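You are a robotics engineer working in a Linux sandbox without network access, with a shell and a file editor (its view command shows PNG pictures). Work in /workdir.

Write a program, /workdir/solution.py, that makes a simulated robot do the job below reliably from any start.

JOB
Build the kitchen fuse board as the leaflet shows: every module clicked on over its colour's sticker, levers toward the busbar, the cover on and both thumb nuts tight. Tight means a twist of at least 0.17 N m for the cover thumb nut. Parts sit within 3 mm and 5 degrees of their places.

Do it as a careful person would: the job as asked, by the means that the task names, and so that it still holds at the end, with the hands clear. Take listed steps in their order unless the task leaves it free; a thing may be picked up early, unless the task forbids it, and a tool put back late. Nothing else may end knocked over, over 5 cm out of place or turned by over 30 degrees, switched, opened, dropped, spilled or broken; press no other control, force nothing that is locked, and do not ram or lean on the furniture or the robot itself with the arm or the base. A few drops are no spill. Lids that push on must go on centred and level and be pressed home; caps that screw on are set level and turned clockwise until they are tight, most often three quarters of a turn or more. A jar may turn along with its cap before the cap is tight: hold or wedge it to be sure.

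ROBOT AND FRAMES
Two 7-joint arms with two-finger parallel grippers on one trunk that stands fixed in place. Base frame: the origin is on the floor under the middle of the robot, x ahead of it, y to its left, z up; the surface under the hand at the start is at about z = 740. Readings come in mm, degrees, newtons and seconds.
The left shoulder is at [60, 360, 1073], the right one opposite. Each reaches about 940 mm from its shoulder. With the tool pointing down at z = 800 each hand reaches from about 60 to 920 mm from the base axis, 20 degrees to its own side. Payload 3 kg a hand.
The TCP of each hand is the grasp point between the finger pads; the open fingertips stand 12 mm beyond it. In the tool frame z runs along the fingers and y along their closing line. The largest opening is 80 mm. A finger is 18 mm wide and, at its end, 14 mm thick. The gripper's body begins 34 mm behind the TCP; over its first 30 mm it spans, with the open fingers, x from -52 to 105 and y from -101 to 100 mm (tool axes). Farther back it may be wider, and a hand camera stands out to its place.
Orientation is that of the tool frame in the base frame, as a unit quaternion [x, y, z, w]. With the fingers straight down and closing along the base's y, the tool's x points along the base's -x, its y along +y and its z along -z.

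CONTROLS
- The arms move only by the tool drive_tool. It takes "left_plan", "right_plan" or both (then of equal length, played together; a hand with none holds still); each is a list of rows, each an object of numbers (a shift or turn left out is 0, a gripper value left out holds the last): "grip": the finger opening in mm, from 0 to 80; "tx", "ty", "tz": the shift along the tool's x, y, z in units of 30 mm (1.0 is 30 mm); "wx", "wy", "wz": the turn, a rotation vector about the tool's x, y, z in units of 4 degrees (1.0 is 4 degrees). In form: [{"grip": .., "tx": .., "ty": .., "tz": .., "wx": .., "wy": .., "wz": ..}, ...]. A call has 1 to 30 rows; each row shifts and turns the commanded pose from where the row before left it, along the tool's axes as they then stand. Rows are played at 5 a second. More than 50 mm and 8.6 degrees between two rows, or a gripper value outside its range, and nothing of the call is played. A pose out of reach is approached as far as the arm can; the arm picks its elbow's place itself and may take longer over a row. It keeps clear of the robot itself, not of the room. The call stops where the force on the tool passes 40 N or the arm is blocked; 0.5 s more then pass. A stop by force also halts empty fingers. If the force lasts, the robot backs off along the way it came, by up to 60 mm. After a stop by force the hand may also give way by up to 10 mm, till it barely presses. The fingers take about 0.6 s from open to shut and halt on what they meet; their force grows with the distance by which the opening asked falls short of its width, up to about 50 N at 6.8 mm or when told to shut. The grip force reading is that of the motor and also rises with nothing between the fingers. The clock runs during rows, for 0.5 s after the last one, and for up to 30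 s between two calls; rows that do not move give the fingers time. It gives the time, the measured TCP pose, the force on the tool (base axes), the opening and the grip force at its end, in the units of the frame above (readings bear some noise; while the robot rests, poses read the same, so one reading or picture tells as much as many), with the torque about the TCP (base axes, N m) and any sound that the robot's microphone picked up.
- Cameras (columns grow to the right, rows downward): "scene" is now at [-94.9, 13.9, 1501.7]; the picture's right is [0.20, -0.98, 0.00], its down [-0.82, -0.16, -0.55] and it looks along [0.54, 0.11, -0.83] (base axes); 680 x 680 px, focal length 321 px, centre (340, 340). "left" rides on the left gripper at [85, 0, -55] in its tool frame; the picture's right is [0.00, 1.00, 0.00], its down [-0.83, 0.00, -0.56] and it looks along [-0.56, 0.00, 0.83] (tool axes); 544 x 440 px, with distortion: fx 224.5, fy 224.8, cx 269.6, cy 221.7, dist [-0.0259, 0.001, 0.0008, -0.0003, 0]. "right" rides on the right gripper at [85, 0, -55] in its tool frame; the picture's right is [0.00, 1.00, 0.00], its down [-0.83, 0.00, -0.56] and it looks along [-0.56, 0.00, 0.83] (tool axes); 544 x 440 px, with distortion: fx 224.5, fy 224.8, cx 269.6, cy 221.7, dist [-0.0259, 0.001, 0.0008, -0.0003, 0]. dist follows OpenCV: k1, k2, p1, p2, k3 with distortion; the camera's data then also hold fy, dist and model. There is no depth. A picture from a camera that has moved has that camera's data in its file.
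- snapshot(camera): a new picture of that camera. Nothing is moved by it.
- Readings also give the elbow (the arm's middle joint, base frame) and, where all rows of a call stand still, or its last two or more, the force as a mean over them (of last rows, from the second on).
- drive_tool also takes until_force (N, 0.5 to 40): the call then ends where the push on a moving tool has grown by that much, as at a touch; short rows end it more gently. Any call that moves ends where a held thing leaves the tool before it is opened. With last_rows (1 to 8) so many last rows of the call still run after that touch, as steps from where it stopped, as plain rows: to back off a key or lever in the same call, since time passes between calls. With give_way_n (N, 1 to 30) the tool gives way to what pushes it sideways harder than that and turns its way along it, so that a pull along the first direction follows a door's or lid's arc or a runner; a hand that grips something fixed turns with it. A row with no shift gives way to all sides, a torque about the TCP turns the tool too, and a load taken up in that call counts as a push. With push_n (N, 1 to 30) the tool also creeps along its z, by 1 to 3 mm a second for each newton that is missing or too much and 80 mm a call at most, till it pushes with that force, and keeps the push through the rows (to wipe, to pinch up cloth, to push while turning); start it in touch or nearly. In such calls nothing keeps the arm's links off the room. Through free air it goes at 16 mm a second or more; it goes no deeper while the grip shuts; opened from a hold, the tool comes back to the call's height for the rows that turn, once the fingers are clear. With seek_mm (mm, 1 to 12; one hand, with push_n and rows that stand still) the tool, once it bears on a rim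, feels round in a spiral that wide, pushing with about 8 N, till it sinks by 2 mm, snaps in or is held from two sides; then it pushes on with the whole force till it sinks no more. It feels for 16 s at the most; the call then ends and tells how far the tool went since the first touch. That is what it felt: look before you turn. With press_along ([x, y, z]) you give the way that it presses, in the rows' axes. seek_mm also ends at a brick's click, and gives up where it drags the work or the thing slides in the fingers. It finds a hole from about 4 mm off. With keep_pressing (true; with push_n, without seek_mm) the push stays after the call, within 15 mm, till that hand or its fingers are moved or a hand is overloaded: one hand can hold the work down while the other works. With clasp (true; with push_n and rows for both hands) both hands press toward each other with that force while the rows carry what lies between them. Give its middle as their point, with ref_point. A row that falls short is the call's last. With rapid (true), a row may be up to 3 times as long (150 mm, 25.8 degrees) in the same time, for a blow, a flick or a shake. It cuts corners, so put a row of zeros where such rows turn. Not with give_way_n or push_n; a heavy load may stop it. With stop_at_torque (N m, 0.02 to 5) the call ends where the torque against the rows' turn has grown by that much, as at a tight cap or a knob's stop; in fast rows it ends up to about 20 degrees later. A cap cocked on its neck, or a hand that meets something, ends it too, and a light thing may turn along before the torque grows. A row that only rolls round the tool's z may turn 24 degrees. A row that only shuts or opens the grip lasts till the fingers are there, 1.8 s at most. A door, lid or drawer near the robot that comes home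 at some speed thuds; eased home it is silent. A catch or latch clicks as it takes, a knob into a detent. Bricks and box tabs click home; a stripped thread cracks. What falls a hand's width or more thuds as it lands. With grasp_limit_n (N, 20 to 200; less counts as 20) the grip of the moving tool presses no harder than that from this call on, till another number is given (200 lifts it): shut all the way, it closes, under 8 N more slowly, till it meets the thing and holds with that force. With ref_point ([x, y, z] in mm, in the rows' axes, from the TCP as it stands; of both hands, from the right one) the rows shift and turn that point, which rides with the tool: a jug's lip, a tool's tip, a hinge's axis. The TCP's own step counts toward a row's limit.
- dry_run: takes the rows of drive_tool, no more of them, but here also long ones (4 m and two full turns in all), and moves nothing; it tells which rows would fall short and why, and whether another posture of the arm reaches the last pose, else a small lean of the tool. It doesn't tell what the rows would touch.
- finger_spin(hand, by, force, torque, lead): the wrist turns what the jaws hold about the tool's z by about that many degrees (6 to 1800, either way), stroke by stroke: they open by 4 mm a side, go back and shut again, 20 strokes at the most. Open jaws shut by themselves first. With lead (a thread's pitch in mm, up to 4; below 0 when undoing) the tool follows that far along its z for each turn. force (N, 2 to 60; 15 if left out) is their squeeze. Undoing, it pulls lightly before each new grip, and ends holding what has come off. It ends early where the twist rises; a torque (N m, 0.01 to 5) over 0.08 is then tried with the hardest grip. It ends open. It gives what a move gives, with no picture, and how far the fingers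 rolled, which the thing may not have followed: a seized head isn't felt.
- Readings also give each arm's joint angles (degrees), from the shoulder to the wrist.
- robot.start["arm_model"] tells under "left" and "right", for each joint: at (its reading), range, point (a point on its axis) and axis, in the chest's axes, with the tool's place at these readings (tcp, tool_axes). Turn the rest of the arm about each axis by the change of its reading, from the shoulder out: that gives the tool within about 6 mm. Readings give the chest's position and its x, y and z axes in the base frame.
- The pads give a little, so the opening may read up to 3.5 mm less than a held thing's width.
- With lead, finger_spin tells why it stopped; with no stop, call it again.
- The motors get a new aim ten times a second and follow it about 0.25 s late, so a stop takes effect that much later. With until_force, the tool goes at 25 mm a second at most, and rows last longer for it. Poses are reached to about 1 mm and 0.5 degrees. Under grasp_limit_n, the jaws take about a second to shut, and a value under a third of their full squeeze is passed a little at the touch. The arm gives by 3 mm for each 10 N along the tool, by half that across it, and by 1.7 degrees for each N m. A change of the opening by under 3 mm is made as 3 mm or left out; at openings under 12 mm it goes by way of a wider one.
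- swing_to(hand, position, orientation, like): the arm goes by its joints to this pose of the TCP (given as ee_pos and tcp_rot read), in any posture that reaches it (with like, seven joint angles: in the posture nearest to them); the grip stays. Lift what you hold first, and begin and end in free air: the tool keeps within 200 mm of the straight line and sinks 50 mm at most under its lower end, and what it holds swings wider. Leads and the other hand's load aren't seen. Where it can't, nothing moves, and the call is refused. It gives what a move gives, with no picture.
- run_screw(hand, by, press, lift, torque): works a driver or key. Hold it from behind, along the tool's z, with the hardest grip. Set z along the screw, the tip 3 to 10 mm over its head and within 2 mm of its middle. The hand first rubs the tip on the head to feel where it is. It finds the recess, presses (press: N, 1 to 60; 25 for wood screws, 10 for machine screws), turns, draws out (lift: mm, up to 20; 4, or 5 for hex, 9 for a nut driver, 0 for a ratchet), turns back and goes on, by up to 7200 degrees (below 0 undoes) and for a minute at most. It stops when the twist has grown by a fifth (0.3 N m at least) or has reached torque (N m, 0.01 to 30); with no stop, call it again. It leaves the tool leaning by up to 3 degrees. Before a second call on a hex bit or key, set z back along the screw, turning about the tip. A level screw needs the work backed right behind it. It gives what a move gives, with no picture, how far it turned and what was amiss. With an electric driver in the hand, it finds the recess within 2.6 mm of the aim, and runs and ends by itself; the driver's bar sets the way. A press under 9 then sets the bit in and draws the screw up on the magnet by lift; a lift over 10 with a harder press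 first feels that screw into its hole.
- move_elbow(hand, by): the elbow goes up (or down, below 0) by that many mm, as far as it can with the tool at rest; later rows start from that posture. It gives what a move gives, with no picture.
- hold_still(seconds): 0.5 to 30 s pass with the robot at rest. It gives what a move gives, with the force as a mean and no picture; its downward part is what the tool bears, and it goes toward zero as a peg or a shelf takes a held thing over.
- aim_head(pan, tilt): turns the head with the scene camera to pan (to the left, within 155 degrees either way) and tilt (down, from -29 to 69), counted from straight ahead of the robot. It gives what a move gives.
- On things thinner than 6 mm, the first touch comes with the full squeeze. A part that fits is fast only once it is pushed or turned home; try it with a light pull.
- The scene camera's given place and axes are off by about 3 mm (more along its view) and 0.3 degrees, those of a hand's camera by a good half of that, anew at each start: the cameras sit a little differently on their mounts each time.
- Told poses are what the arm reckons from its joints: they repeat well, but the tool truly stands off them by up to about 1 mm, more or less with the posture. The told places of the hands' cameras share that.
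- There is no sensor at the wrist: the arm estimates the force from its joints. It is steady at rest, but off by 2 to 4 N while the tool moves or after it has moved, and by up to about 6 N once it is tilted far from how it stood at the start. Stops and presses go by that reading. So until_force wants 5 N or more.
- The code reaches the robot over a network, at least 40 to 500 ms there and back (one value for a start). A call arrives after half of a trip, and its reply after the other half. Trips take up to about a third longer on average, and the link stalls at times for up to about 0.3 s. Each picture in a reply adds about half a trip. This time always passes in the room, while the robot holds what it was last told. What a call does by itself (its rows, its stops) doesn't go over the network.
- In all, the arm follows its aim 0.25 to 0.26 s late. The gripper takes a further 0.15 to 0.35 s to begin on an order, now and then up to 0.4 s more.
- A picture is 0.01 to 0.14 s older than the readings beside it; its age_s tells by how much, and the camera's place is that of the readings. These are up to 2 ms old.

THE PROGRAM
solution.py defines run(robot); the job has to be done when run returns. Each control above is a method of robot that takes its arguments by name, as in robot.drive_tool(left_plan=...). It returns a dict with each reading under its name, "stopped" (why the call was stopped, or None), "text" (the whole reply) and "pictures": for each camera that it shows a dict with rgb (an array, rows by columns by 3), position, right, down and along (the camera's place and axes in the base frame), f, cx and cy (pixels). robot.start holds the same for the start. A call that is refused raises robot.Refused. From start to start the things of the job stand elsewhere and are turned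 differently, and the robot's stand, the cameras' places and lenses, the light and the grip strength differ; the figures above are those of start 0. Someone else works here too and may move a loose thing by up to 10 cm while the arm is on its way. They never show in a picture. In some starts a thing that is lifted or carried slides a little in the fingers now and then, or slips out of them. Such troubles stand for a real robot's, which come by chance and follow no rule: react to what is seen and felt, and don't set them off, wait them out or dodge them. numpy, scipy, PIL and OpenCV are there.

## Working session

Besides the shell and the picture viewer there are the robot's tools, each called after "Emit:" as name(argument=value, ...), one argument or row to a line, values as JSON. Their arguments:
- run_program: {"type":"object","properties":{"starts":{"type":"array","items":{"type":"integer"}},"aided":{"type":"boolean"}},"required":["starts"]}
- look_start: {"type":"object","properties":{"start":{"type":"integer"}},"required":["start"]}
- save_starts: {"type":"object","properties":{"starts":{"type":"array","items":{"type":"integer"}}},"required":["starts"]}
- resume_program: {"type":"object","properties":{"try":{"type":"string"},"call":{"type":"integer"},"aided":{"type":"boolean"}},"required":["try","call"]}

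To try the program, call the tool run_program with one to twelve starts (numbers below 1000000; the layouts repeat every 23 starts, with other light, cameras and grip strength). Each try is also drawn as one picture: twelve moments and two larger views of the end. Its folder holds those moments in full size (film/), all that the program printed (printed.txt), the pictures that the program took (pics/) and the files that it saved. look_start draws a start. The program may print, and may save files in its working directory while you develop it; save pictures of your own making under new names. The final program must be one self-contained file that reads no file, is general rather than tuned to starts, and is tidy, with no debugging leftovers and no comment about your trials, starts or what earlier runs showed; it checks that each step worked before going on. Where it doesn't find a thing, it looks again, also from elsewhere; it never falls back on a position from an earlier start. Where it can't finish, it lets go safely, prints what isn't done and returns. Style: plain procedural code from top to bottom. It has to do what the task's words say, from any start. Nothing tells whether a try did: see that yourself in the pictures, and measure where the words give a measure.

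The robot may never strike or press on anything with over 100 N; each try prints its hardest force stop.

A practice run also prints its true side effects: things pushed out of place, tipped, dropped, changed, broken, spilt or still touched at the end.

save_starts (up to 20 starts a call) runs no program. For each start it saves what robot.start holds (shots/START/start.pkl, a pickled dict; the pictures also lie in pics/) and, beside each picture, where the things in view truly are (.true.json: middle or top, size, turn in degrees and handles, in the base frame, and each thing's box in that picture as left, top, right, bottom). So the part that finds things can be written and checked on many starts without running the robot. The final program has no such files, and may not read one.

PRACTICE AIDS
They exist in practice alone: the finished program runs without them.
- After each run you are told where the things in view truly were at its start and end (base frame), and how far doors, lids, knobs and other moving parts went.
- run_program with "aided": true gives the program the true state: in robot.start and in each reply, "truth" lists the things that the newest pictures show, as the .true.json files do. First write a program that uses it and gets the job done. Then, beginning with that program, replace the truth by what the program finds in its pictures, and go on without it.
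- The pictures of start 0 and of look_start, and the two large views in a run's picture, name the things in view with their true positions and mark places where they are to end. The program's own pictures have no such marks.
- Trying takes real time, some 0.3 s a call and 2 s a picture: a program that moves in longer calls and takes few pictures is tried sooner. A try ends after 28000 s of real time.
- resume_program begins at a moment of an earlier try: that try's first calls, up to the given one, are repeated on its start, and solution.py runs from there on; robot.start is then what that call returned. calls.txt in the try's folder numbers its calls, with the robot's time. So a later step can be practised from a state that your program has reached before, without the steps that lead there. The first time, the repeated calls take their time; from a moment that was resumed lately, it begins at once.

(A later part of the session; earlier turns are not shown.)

View /workdir/view/a.png

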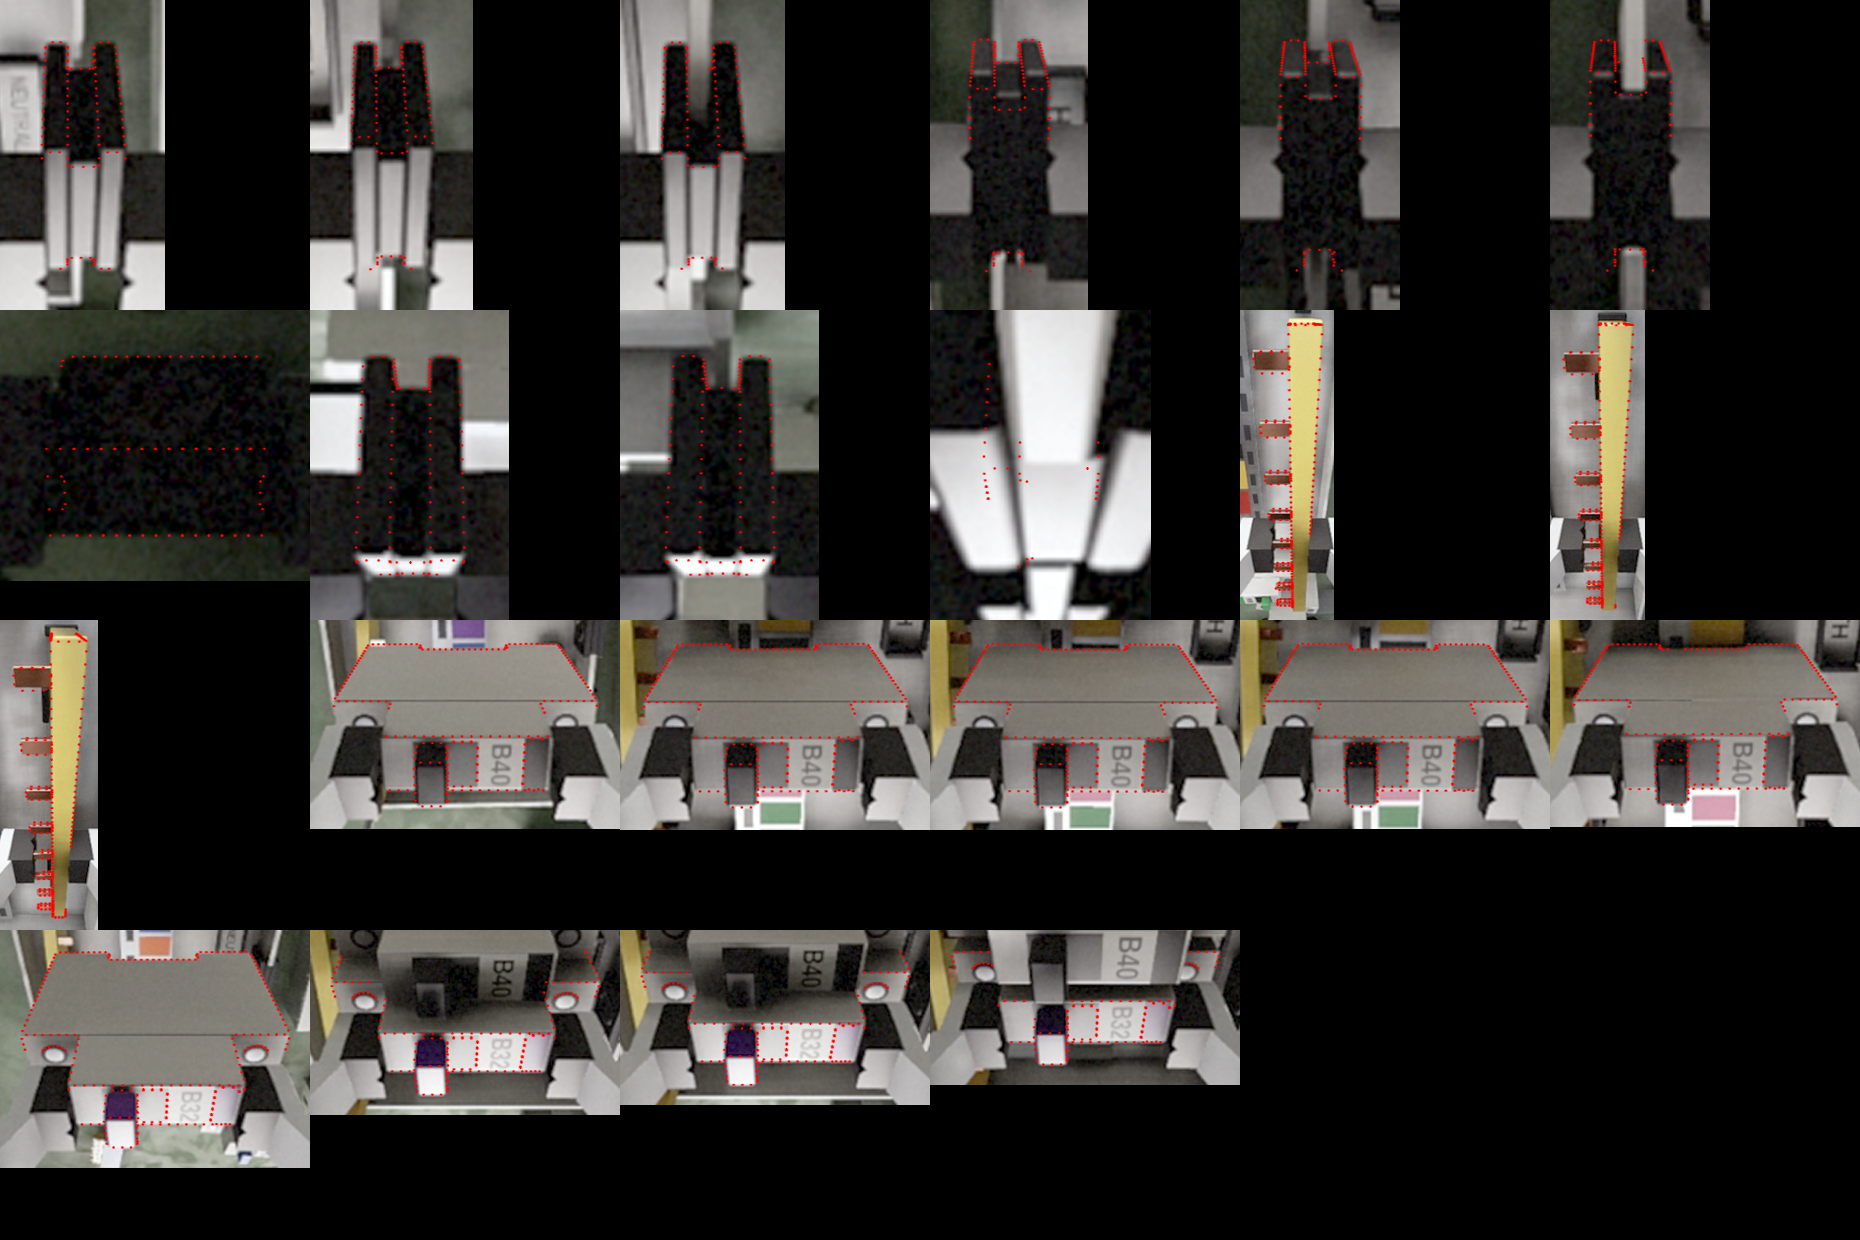

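```bash
cd /workdir && ls && wc -l src/*.py exp/*.py tools/*.py && cat build.sh && cat src/00_head.py src/10_geometry.py
```

```text
__pycache__
build.sh
exp
pics
runs
shots
solution.py
src
start0
tools
view
    51 src/00_head.py
    39 src/10_geometry.py
   165 src/20_models.py
   163 src/30_vision.py
   248 src/35_search.py
   148 src/40_arm.py
   112 src/50_obstacles.py
   172 src/60_plan.py
   100 src/70_survey.py
   138 src/80_handle.py
    54 src/90_run.py
    60 exp/dev.py
    17 exp/e1.py
    32 exp/e10.py
    18 exp/e2.py
    25 exp/e3.py
    65 exp/e4.py
    26 exp/e5.py
    12 exp/e6.py
    15 exp/e7.py
    23 exp/e8.py
    37 exp/e9.py
    52 exp/lib0.py
    21 tools/cam.py
     9 tools/close.py
    28 tools/crop.py
     7 tools/edit.py
   102 tools/env.py
    90 tools/fit.py
    11 tools/list.py
    27 tools/mcase.py
    43 tools/mfinger.py
    11 tools/mont.py
    36 tools/mparts.py
    67 tools/refine.py
    18 tools/tplan.py
    15 tools/tsearch.py
     4 tools/zoom.py
  2261 total
#!/bin/bash
# ./build.sh [exp files]   dev build;  RES=runs/x/stateNNNN.pkl ./build.sh ... embeds a state;  ./build.sh final
cd /workdir
if [ "$1" = final ]; then cat src/*.py | python tools/strip.py > solution.py
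else cat src/*.py exp/dev.py > solution.py; for f in "$@"; do cat exp/$f.py >> solution.py; done
  if [ -n "$RES" ]; then python -c "import base64,zlib;print('RESUME =',base64.b64encode(zlib.compress(open('$RES','rb').read())))" >> solution.py; fi
fi
python -m py_compile solution.py; python -m pyflakes solution.py 2>/dev/null
"""Builds the kitchen fuse board in the leaflet's order."""
import cv2
import numpy as np
from scipy.spatial.transform import Rotation

JOB = {}                                   # all that is known during one run
MODELS = {}
SIDE = {'left': 1, 'right': -1}
SHOULDER = (60.0, 360.0)
EASY_LOW = np.array([-150, -90, -150, 30, -150, -25, -209.0])
EASY_HIGH = np.array([150, 95, 150, 168, 150, 170, 119.0])
CAMERA_AT, CAMERA_LEAN = (85.2, 0.0, -55.4), -34.2
COLOURS = ('table', 'white', 'grey', 'dark', 'red', 'yellow', 'orange', 'pink', 'purple', 'blue', 'green')

# Places in the case: x along the rail from the red end, y from the busbar toward the notches.
RAIL = (('red', -81, 2), ('yellow', -45, 2), ('dark', -18, 1), ('purple', 0, 1), ('blue', 18, 1), ('orange', 36, 1),
        ('pink', 54, 1), ('green', 72, 1), ('white', 90, 1))
SOCKETS = {'earth bar': (-45.0, 57.8), 'neutral bar': (45.0, 57.8)}
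BUSBAR = (10.0, -53.0)
STUDS = ((-104.0, 56.0), (104.0, -56.0))

BODY_ROW = 380                             # below this row of its picture the hand hides the view
FINGER_EDGES = (((9.05, 1.5, 9.53), (9.05, 13.2, 9.53)), ((9.05, 9.15, 8), (9.05, 9.15, -4.1)),
                ((9.05, 14.21, 8), (9.05, 14.21, -4.1)), ((7.5, 8.02, -5.63), (-5, 8.02, -5.63)),
                ((-8.07, 1.5, -5.63), (-8.07, 6.1, -5.63)), ((9.05, 3, -5.63), (9.05, 8.1, -5.63)),
                ((9.05, 17.02, -8), (10, 24, -20)))

# Log colour ratios (red over green, blue over green) of the paints, against white.
HUES = {'red': (1.1, -0.05), 'yellow': (0.22, -1.1), 'orange': (0.7, -0.55), 'pink': (0.62, 0.3), 'purple': (0.55, 1.0),
        'blue': (-0.5, 0.8), 'green': (-0.8, -0.62)}
CELL, LAYER, LAYERS = 2.5, 4.0, 22         # the grid in which things are searched
UPRIGHT, SIDES, ENDS, TOP = [(0, 0, 0)], [(0, 90, 0), (0, -90, 0)], [(90, 0, 0), (-90, 0, 0)], [(0, 180, 0)]
TWO_WAY = ('grommet', 'end stop', 'white module', 'earth bar', 'neutral bar')   # the same when turned end for end
SEARCH_ORDER = (('case', 'cover'),
                ('busbar', 'earth bar', 'neutral bar', *(colour + ' module' for colour in HUES)),
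                ('dark module', 'white module', 'end stop'), ('nut', 'grommet'))
LEAST_MERIT = 0.07
AREA = (120, -600), (1080, 600)            # the part of the room that is searched
TALLEST = 300                              # nothing on the table is taken to be higher
MARGINS = (12, 7, 4, 2.5, 1.5, 0.6)        # the steps in which clearance is measured
LET_GO = {'grommet': 8, 'cover': 19}       # how far above its seat the fingers may have to leave a thing
RELEASE = 5                                # by how much they open there
FINAL_SITES = {'earth bar': 2, 'neutral bar': 2}

# Where the left hand stands for each survey picture (x, y, yaw, pitch); the right hand stands 400 mm to its right.
SURVEY = ((330, 300, 0, 20), (330, 100, 0, 20), (500, 100, 0, 34), (500, 300, 0, 34), (620, 300, 180, 34), (620, 100, 180, 34),
          (800, 100, 180, 34), (800, 300, 180, 34))
SURVEY_HEIGHT = 1050
PARK = (330, 450, 1120)
# How far above its seat a thing begins to enter it.
ENTRY = {'grommet': 23, 'busbar': 11, 'earth bar': 7, 'neutral bar': 7, 'nut': 14}

# ---------------------------------------------------------------- poses (4 x 4, mm and degrees)

def frame(at=(0, 0, 0), turn=(0, 0, 0)):
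    """Pose from a place and a rotation vector."""
    pose = np.eye(4)
    pose[:3, :3] = Rotation.from_rotvec(turn, degrees=True).as_matrix()
    pose[:3, 3] = at
    return pose


def flat(x, y, z, yaw=0.0):
    return frame((x, y, z), (0, 0, yaw))


def raised(pose, dz):
    return frame((0, 0, dz)) @ pose


def apply(pose, points):
    return np.asarray(points, float) @ np.swapaxes(pose[..., :3, :3], -1, -2) + pose[..., None, :3, 3]


def rotation_vector(pose):
    return Rotation.from_matrix(pose[..., :3, :3]).as_rotvec(degrees=True)


def wrap(angle):
    return (angle + 180.0) % 360.0 - 180.0


def hand_pose(at, yaw, pitch=0.0):
    """Tool pointing down, closing line level. A positive pitch lifts the camera's side."""
    return flat(*at, yaw) @ frame(turn=(0, 180 + pitch, 0))


def yaw_pitch(tool):
    yaw = np.degrees(np.arctan2(-tool[..., 0, 1], tool[..., 1, 1]))
    return yaw, np.degrees(np.arctan2(tool[..., 2, 0], -tool[..., 2, 2]))
```

```bash
cd /workdir && cat src/20_models.py src/30_vision.py
```

```text
# ---------------------------------------------------------------- what the things look like
# Each thing is a set of coloured blocks in its own frame: z up from its foot, as it stands in the board.

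def block(x, y, z, colour='white'):
    """A span is (from, to), or a half width about zero."""
    spans = [sorted(span) if isinstance(span, tuple) else (-span, span) for span in (x, y, z)]
    return np.array(spans, float).T, COLOURS.index(colour)


def about(middle, half):
    return middle - half, middle + half


def case_blocks():
    blocks = [block(125, 80, (0, 3)), block(125, (-80, -77), (0, 30)), block(125, (77, 80), (0, 10)),
              block(112.3, 17.5, (3, 11.3), 'grey')]
    blocks += [block(about(x, 1.5), 80, (0, 30)) for x in (-123.5, 123.5)]
    blocks += [block(span, (77, 80), (0, 30)) for span in ((-125, -64), (-40, -12), (12, 40), (64, 125))]
    blocks += [block(about(x, units * 9 - 1.5), (-4.9, 17.35), (11, 11.6), colour) for colour, x, units in RAIL]
    blocks += [block(about(x, 6.9), (-13.4, -8.45), (11, 11.6), 'dark') for x in range(-100, 101, 25)]
    for side in (1, -1):
        for x, y in SOCKETS.values():
            blocks += [block(about(x, 27.4), about(y + side * 8.7, 1), (3, 9.4), 'dark'),
                       block(about(x + side * 29, 1.3), about(y, 7.6), (3, 9.4), 'dark')]
        blocks += [block(about(BUSBAR[0] + side * 50, 5.7), about(BUSBAR[1] + y, 1), (3, 14), 'dark') for y in (-5.25, 5.25)]
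        blocks.append(block(about(BUSBAR[0] + side * 72, 1.25), about(BUSBAR[1], 4.7), (3, 11.9), 'dark'))
    for x, y in STUDS:
        blocks += [block(about(x, 4.5), about(y, 4.5), (3, 55), 'yellow'), block(about(x, 2.7), about(y, 2.7), (55, 72), 'grey')]
    return blocks


def module_blocks(colour, units):
    half = units * 9 - 0.5
    blocks = [block(half, 40, (6, 48)), block(half, (18, 40), (0, 6)), block(half, (-40, -18), (0, 6)),
              block(half, 22.5, (48, 66))]
    if colour != 'white':
        blocks += [block(half - 2, (-12.8, -5), (66, 73.7), colour), block(half - 0.6, (15.1, 21.2), (66, 66.3), colour),
                   block(half - 1.6, (-5, 2.8), (66, 66.3), 'dark')]
    return blocks


def bar_blocks(colour):
    return [block(6.9, 27, (0, 22), colour), block(4, 24, (22, 31), 'yellow')]


def kind_blocks():
    kinds = {colour + ' module': module_blocks(colour, units) for colour, _, units in RAIL}
    kinds['case'] = case_blocks()
    kinds['cover'] = [block(125, (23, 80), (0, 28)), block(125, (-80, -23), (0, 28)), block((99.6, 125), 23, (0, 28)),
                      block((-125, -99.6), 23, (0, 28)), block(62, (38, 66), (28, 28.3), 'yellow')]
    kinds['grommet'] = [block(5.8, 11.5, (3, 22.8), 'dark')] + [block(span, 14.7, (0, 22.8), 'dark') for span in ((2.2, 5.8), (-5.8, -2.2))]
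    kinds['busbar'] = [block(69.9, 3.65, (0, 27), 'yellow')]
    kinds['busbar'] += [block(about(x, 2.4), (3.65, 12.25), (22.8, 24), 'orange') for x in range(-64, 63, 18)]
    kinds['earth bar'], kinds['neutral bar'] = bar_blocks('green'), bar_blocks('blue')
    kinds['end stop'] = [block(4.5, 24, (6, 38), 'grey')] + [block(4.5, span, (0, 6), 'grey') for span in ((18, 24), (-24, -18))]
    kinds['nut'] = [block(x, y, (0, 16), 'dark') for x, y in ((11, 4.6), (8.4, 8.4), (4.6, 11))]
    kinds['nut'] += [block(x, y, (16, 16.3), 'yellow') for x, y in ((3, (2.8, 4.6)), (3, (-4.6, -2.8)), ((2.8, 4.6), 3), ((-4.6, -2.8), 3))]
    return kinds


def holder(points, boxes):
    """For each point the last box that holds it, or -1."""
    inside = ((points[:, None] > boxes[:, 0]) & (points[:, None] < boxes[:, 1])).all(2)
    return np.where(inside.any(1), len(boxes) - 1 - inside[:, ::-1].argmax(1), -1)


def spread(low, high, spacing):
    count = max(1, int(round((high - low) / spacing)))
    return low + (np.arange(count) + 0.5) / count * (high - low)


def edge_samples(boxes, colours, spacing):
    """Points on the edges that show, and the edges' directions."""
    points, axes = [], []
    for box in boxes:
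        for axis in np.flatnonzero(box[1] - box[0] > 1.9):
            spans = [spread(box[0, k] + 0.5, box[1, k] - 0.5, spacing) if k == axis else box[:, k] for k in range(3)]
            points.append(np.stack(np.meshgrid(*spans), -1).reshape(-1, 3))
            axes += [axis] * len(points[-1])
    points, axes, unit = np.concatenate(points), np.array(axes), np.eye(3)
    around = np.stack([holder(points + 0.1 * (a * unit[axes - 1] + b * unit[axes - 2]), boxes)
                       for a in (1, -1) for b in (1, -1)], 1)
    shows = (around >= 0).sum(1) % 2 == 1
    shows |= (around < 0).any(1) & (np.diff(np.sort(np.append(colours, -1)[around], 1)) > 0).all(1, where=[False, True, True])
    return points[shows], unit[axes[shows]]


def face_samples(boxes, colours, spacing):
    """Points on the outer faces, with their normals and colours."""
    points, normals, paints = [], [], []
    for box, colour in zip(boxes, colours):
        for axis in range(3):
            for end in (0, 1):
                spans = [box[end:end + 1, k] if k == axis else spread(box[0, k], box[1, k], spacing) for k in range(3)]
                grid = np.stack(np.meshgrid(*spans), -1).reshape(-1, 3)
                normal = np.eye(3)[axis] * (2 * end - 1)
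                grid = grid[holder(grid + 0.1 * normal, boxes) < 0]
                if np.delete(box[1] - box[0], axis).min() > 1:
                    points += list(grid)
                    normals += [normal] * len(grid)
                    paints += [colour] * len(grid)
    return np.array(points), np.array(normals), np.array(paints)


def rings_of(kind):
    """The round edges of a thing, all level: x, y, z and radius."""
    if kind.endswith('module') and kind != 'white module':
        return [(x, y, 48.1, 4) for x in ((-9, 9) if kind in ('red module', 'yellow module') else (0,)) for y in (-31, 31)]
    return {'cover': [(x, y, 28.1, 3.5) for x, y in STUDS],
            'nut': [(0, 0, 16, 12), (0, 0, 0, 12), (0, 0, 16.3, 4.8), (0, 0, 16.3, 2.7)]}.get(kind, [])


def ring_samples(x, y, z, radius):
    turn = np.linspace(0, 2 * np.pi, int(3 * radius) + 6, endpoint=False)
    return np.c_[x + radius * np.cos(turn), y + radius * np.sin(turn), z + 0 * turn], np.c_[-np.sin(turn), np.cos(turn), 0 * turn]


def build_model(kind, blocks):
    boxes, colours = np.array([box for box, _ in blocks]), np.array([colour for _, colour in blocks])
    size = np.ptp(boxes.reshape(-1, 3), axis=0).max()
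    spacing = 5.0 if size > 200 else 3.0 if size > 60 else 2.0
    straight = [] if kind == 'nut' else [edge_samples(boxes, colours, 0.8 * spacing)]
    edges, directions = (np.concatenate(part) for part in zip(*straight, *(ring_samples(*ring) for ring in rings_of(kind))))
    faces, normals, paints = face_samples(boxes, colours, spacing)
    MODELS[kind] = {'boxes': boxes, 'colours': colours, 'edges': edges, 'directions': directions, 'faces': faces, 'normals': normals,
                    'paints': paints, 'middle': (edges.min(0) + edges.max(0)) / 2, 'radius': np.linalg.norm(np.ptp(edges, axis=0)) / 2}


def add_to_case(kind, seat):
    """From now on the thing counts as a part of the case."""
    case, part = MODELS['case'], MODELS[kind]
    build_model('case', [*zip(case['boxes'], case['colours']), *zip(np.sort(apply(seat, part['boxes']), 1), part['colours'])])


def finger_boxes(gap):
    steps = ((9.1, 14.3, (-6, 12)), (9.3, 18, (-10, -6)), (9.6, 21, (-15, -10)), (10, 24, (-20, -15)), (10.3, 25.5, (-25, -20)),
             (10.5, 26.5, (-36, -25)))
    return np.array([block(half, (side * gap / 2, side * (gap / 2 + thick)), z)[0] for side in (1, -1) for half, thick, z in steps])


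def body_boxes():
    """The gripper's body, its camera and the wrist in the tool frame."""
    spans = ((19, 102, (-46, -34)), ((-52, 33), 102, (-75, -45)), (33, 102, (-100, -75)), ((72, 96), 17, (-84, -50)),
             ((30, 115), 17, (-92, -66)), (48, 48, (-150, -100)))
    return np.array([block(*span)[0] for span in spans])


def crosses(points, directions, boxes, reach=1.0):
    """Whether the rays from the points meet any of the boxes within reach times their length."""
    directions = np.where(abs(directions) < 1e-6, 1e-6, directions).astype(np.float32)
    enter, leave = np.float32(0), np.float32(reach)
    for k in range(3):
        low, high = ((boxes[:, end, k] - points[:, k, None]).astype(np.float32) / directions[..., k, None] for end in (0, 1))
        enter, leave = np.maximum(enter, np.minimum(low, high)), np.minimum(leave, np.maximum(low, high))
    return (enter < leave).any(1)


def grown(boxes, margin):
    return boxes + np.array([-margin, margin])[:, None]


def corners(boxes):
    pick = np.array(np.meshgrid(*[(0, 1)] * 3)).reshape(3, -1).T
    return boxes[..., pick, [0, 1, 2]].reshape(-1, 3)

# ---------------------------------------------------------------- pictures and fitting models to them

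def project(view, points):
    """Pixel places and depths."""
    local = (points - view['camera'][:3, 3]) @ view['camera'][:3, :3]
    depth = np.maximum(local[..., 2:], 1.0)
    return local[..., :2] / depth * view['focal'] + view['centre'], depth[..., 0]


def sample(image, pixels, method=cv2.INTER_LINEAR):
    """Image values at a rows x columns array of pixel places."""
    return cv2.remap(image, pixels.astype(np.float32), None, method, borderMode=cv2.BORDER_REPLICATE)


def make_view(picture, hand, tcp, gap):
    """An undistorted picture with the poses of its camera and of the tool that carries it."""
    focal, centre = picture['f'], np.array([picture['cx'], picture['cy']]) - 0.5
    lens = np.array([[focal, 0, centre[0]], [0, picture.get('fy', focal), centre[1]], [0, 0, 1]])
    maps = cv2.initUndistortRectifyMap(lens, np.array(picture.get('dist', np.zeros(5))), None,
                                       np.array([[focal, 0, centre[0]], [0, focal, centre[1]], [0, 0, 1]]),
                                       picture['rgb'].shape[1::-1], cv2.CV_32FC1)
    axes = Rotation.from_matrix(np.array([picture[axis] for axis in ('right', 'down', 'along')]).T).as_matrix()
    tool = frame(tcp)
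    tool[:3, :3] = axes @ JOB['mounts'][hand][:3, :3].T
    return {'image': cv2.remap(np.ascontiguousarray(picture['rgb']), *maps, cv2.INTER_CUBIC), 'focal': focal, 'centre': centre,
            'hand': hand, 'gap': gap, 'tool': tool, 'camera': tool @ JOB['mounts'][hand]}


def edge_offsets(view, pixels, normals, blur):
    """How far along its normal the picture's edge lies from each pixel place, and how sure that is (0 to 1)."""
    if 'smooth' not in view:
        view['smooth'] = cv2.GaussianBlur(255 * (view['image'] / np.float32(255)) ** 0.75, (0, 0), 0.5).astype(np.float16)
    steps = np.arange(-int(2.5 * blur + 2), int(2.5 * blur + 2) + 0.1, 0.5)
    across = pixels[:, None] + steps[:, None] * normals[:, None]
    smooth = view['smooth'].astype(np.float32)
    profile = sum(sample(smooth, across + aside * normals[:, None, ::-1] * [1, -1], cv2.INTER_CUBIC) for aside in (-1, 0, 1)) / 3
    slope = np.linalg.norm(profile[:, 2:] - profile[:, :-2], axis=2)
    before, peak, after = slope[:, :-2], slope[:, 1:-1], slope[:, 2:]
    strength = np.where((peak > before) & (peak >= after) & (peak > 4), peak / (peak + 18), 0)
    place = steps[2:-2] + np.clip(0.25 * (before - after) / np.minimum(before - 2 * peak + after, -1e-6), -0.5, 0.5)
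    weight = strength * np.exp(-0.5 * (place / blur) ** 2)
    return (weight * place).sum(1) / (weight.sum(1) + 1e-9), weight.max(1)


def in_sight(view, points, things):
    """Which points the camera sees past the hand and the given things."""
    pixels, depth = project(view, points)
    eye = view['camera'][:3, 3]
    seen = (depth > 25) & (pixels > 5).all(1) & (pixels < [view['image'].shape[1] - 6, BODY_ROW]).all(1)
    screens = [(view['tool'], grown(finger_boxes(view['gap']), 1.2))]
    screens += [(thing['pose'], grown(MODELS[thing['kind']]['boxes'], -0.1)) for thing in things]
    for pose, boxes in screens:
        inward = np.linalg.inv(pose)
        local, bounds = apply(inward, points), np.array([[boxes[:, 0].min(0), boxes[:, 1].max(0)]])
        rays = apply(inward, [eye]) - local
        near = np.flatnonzero(seen & crosses(local, rays, bounds))
        seen[near] = ~crosses(local[near], rays[near], boxes)
    return seen


def showing_edges(view, thing, others):
    """The edges that a picture can show: of black things only the outline."""
    model = MODELS[thing['kind']]
    seen = in_sight(view, apply(thing['pose'], model['edges']), [thing, *others])
    if thing['kind'] in ('grommet', 'nut'):
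        eye = apply(np.linalg.inv(thing['pose']), [view['camera'][:3, 3]])
        brass = (thing['kind'] == 'nut') & (np.hypot(*model['edges'][:, :2].T) < 6)
        seen &= brass | ~crosses(model['edges'], model['edges'] - eye, grown(model['boxes'], -0.4))
    return seen


def edge_terms(view, points, directions, centre, blur):
    """Offsets of the picture's edges, their weights, and how the model's edges move with a shift or a turn about centre."""
    pixels, depth = project(view, points)
    along = project(view, points + 0.1 * directions)[0] - pixels
    length = np.linalg.norm(along, axis=1, keepdims=True) + 1e-9
    normals = along[:, ::-1] * [1, -1] / length
    offsets, weights = edge_offsets(view, pixels, normals, blur)
    gradient = np.c_[normals * view['focal'], -((pixels - view['centre']) * normals).sum(1)] / depth[:, None] @ view['camera'][:3, :3].T
    return offsets, weights, np.minimum(1, length[:, 0] * 15), np.c_[gradient, np.radians(np.cross(points - centre, gradient))]


def fit(thing, views, freedom, others=(), blurs=(3, 2, 1.5, 1, 0.7, 0.7), axes=np.eye(3)):
    """The thing with its pose drawn onto the edges in the views. freedom: expected shifts and turns, along and about axes."""
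    model, pose = MODELS[thing['kind']], thing['pose']
    centre = apply(pose, [model['middle']])[0]
    basis = np.kron(np.eye(2), axes) * freedom
    change, normal, sharpness = np.zeros(6), np.eye(6), 0.0
    for count, blur in enumerate(blurs):
        points, directions = apply(pose, model['edges']), model['directions'] @ pose[:3, :3].T
        if count % 3 == 0:
            sights = [showing_edges(view, dict(thing, pose=pose), others) for view in views]
        normal, pull, found, sought = np.eye(6), -change, 0.0, 1e-9
        for view, seen in zip(views, sights):
            if seen.sum() > 4:
                offsets, weights, shares, rates = edge_terms(view, points[seen], directions[seen], centre, blur)
                found, sought = found + weights @ shares, sought + shares.sum()
                rates = rates @ basis
                weighted = rates.T * weights * shares / max(blur, 0.7) ** 2
                normal, pull = normal + weighted @ rates, pull + weighted @ offsets
        change = change + np.linalg.solve(normal, pull)
        step = basis @ change
        pose = frame(centre + step[:3], step[3:]) @ frame(-centre) @ thing['pose']
        sharpness = found / sought
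    return dict(thing, pose=pose, sharpness=sharpness, samples=sought, doubt=np.sqrt(np.diag(np.linalg.inv(normal))) * freedom)


def edge_support(view, points, directions, moves):
    """For each of the moves (poses in the base frame), how well the moved edges lie on edges of the picture (0 to 1)."""
    smooth = cv2.GaussianBlur(255 * (view['image'] / np.float32(255)) ** 0.75, (0, 0), 0.8)
    across, down = (cv2.Sobel(smooth, -1, *order) / 8 for order in ((1, 0), (0, 1)))
    tensor = np.dstack([(across * across).sum(2), 2 * (across * down).sum(2), (down * down).sum(2)])
    along = project(view, points + 0.1 * directions)[0] - project(view, points)[0]
    length = np.linalg.norm(along, axis=1) + 1e-9
    x, y = along[:, 1] / length, -along[:, 0] / length
    shares, support = np.minimum(1, 15 * length), []
    for first in range(0, len(moves), 1000):
        values = sample(tensor, project(view, apply(moves[first:first + 1000], points))[0])
        slope = np.sqrt(np.maximum((values * np.float32(np.c_[x * x, x * y, y * y])).sum(2), 0))
        support.append(slope / (slope + 10) @ shares / shares.sum())
    return np.concatenate(support)


def likely_poses(thing, view, others, axes, spans, count):
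    """Poses from which to fit a thing that may have moved. spans: the shifts and turns to try, along and about the axes."""
    model, seen = MODELS[thing['kind']], showing_edges(view, thing, others)
    if seen.sum() < 10:
        return []
    seen = np.flatnonzero(seen)[::seen.sum() // 200 + 1]
    steps = np.stack(np.meshgrid(*spans, indexing='ij'), -1).reshape(-1, 6)
    moves, centre = np.tile(np.eye(4), (len(steps), 1, 1)), centre_of(thing)
    moves[:, :3, :3] = Rotation.from_rotvec(steps[:, 3:] @ axes.T, degrees=True).as_matrix()
    moves[:, :3, 3] = centre + steps[:, :3] @ axes.T - moves[:, :3, :3] @ centre
    support = edge_support(view, apply(thing['pose'], model['edges'][seen]), model['directions'][seen] @ thing['pose'][:3, :3].T, moves)
    steps[:, 3:] *= np.radians(model['radius'])
    poses = []
    for _ in range(count):
        best = support.argmax()
        poses.append(moves[best] @ thing['pose'])
        support[np.linalg.norm(steps - steps[best], axis=1) < 3] = 0
    return poses


def calibrate(view):
    """How the camera really sits on the hand, from the open fingers' edges in its picture."""
    share = np.linspace(0, 1, 10)[:, None]
    ends = np.array(FINGER_EDGES, float) + [0, view['gap'] / 2, 0]
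    ends = np.concatenate([ends, ends * [1, -1, 1]])
    points = apply(view['tool'], (ends[:, :1] * (1 - share) + ends[:, 1:] * share).reshape(-1, 3))
    directions = np.repeat(ends[:, 1] - ends[:, 0], 10, 0) @ view['tool'][:3, :3].T
    directions /= np.linalg.norm(directions, axis=1, keepdims=True)
    grey = cv2.GaussianBlur(view['image'].astype(np.float32).mean(2), (0, 0), 1)
    slopes = np.dstack([cv2.Sobel(grey, -1, 0, 1), -cv2.Sobel(grey, -1, 1, 0)]) / 8
    along = project(view, points + 0.1 * directions)[0] - project(view, points)[0]
    shifts = np.stack(np.meshgrid(*[np.arange(-7, 7.1, 0.7)] * 3), -1).reshape(-1, 3)
    slope = abs((sample(slopes, project(view, points + shifts[:, None])[0]) * along).sum(2)) / np.linalg.norm(along, axis=1)
    shift = shifts[(slope / (slope + 8)).mean(1).argmax()]
    for blur in (1.5, 1, 1, 0.7, 0.7):
        offsets, weights, _, rates = edge_terms(view, points + shift, directions, 0, blur)
        weighted = rates[:, :3].T * weights
        shift = shift + np.linalg.solve(weighted @ rates[:, :3] + 0.1 * np.eye(3), weighted @ offsets)
    return -shift @ view['tool'][:3, :3]
```

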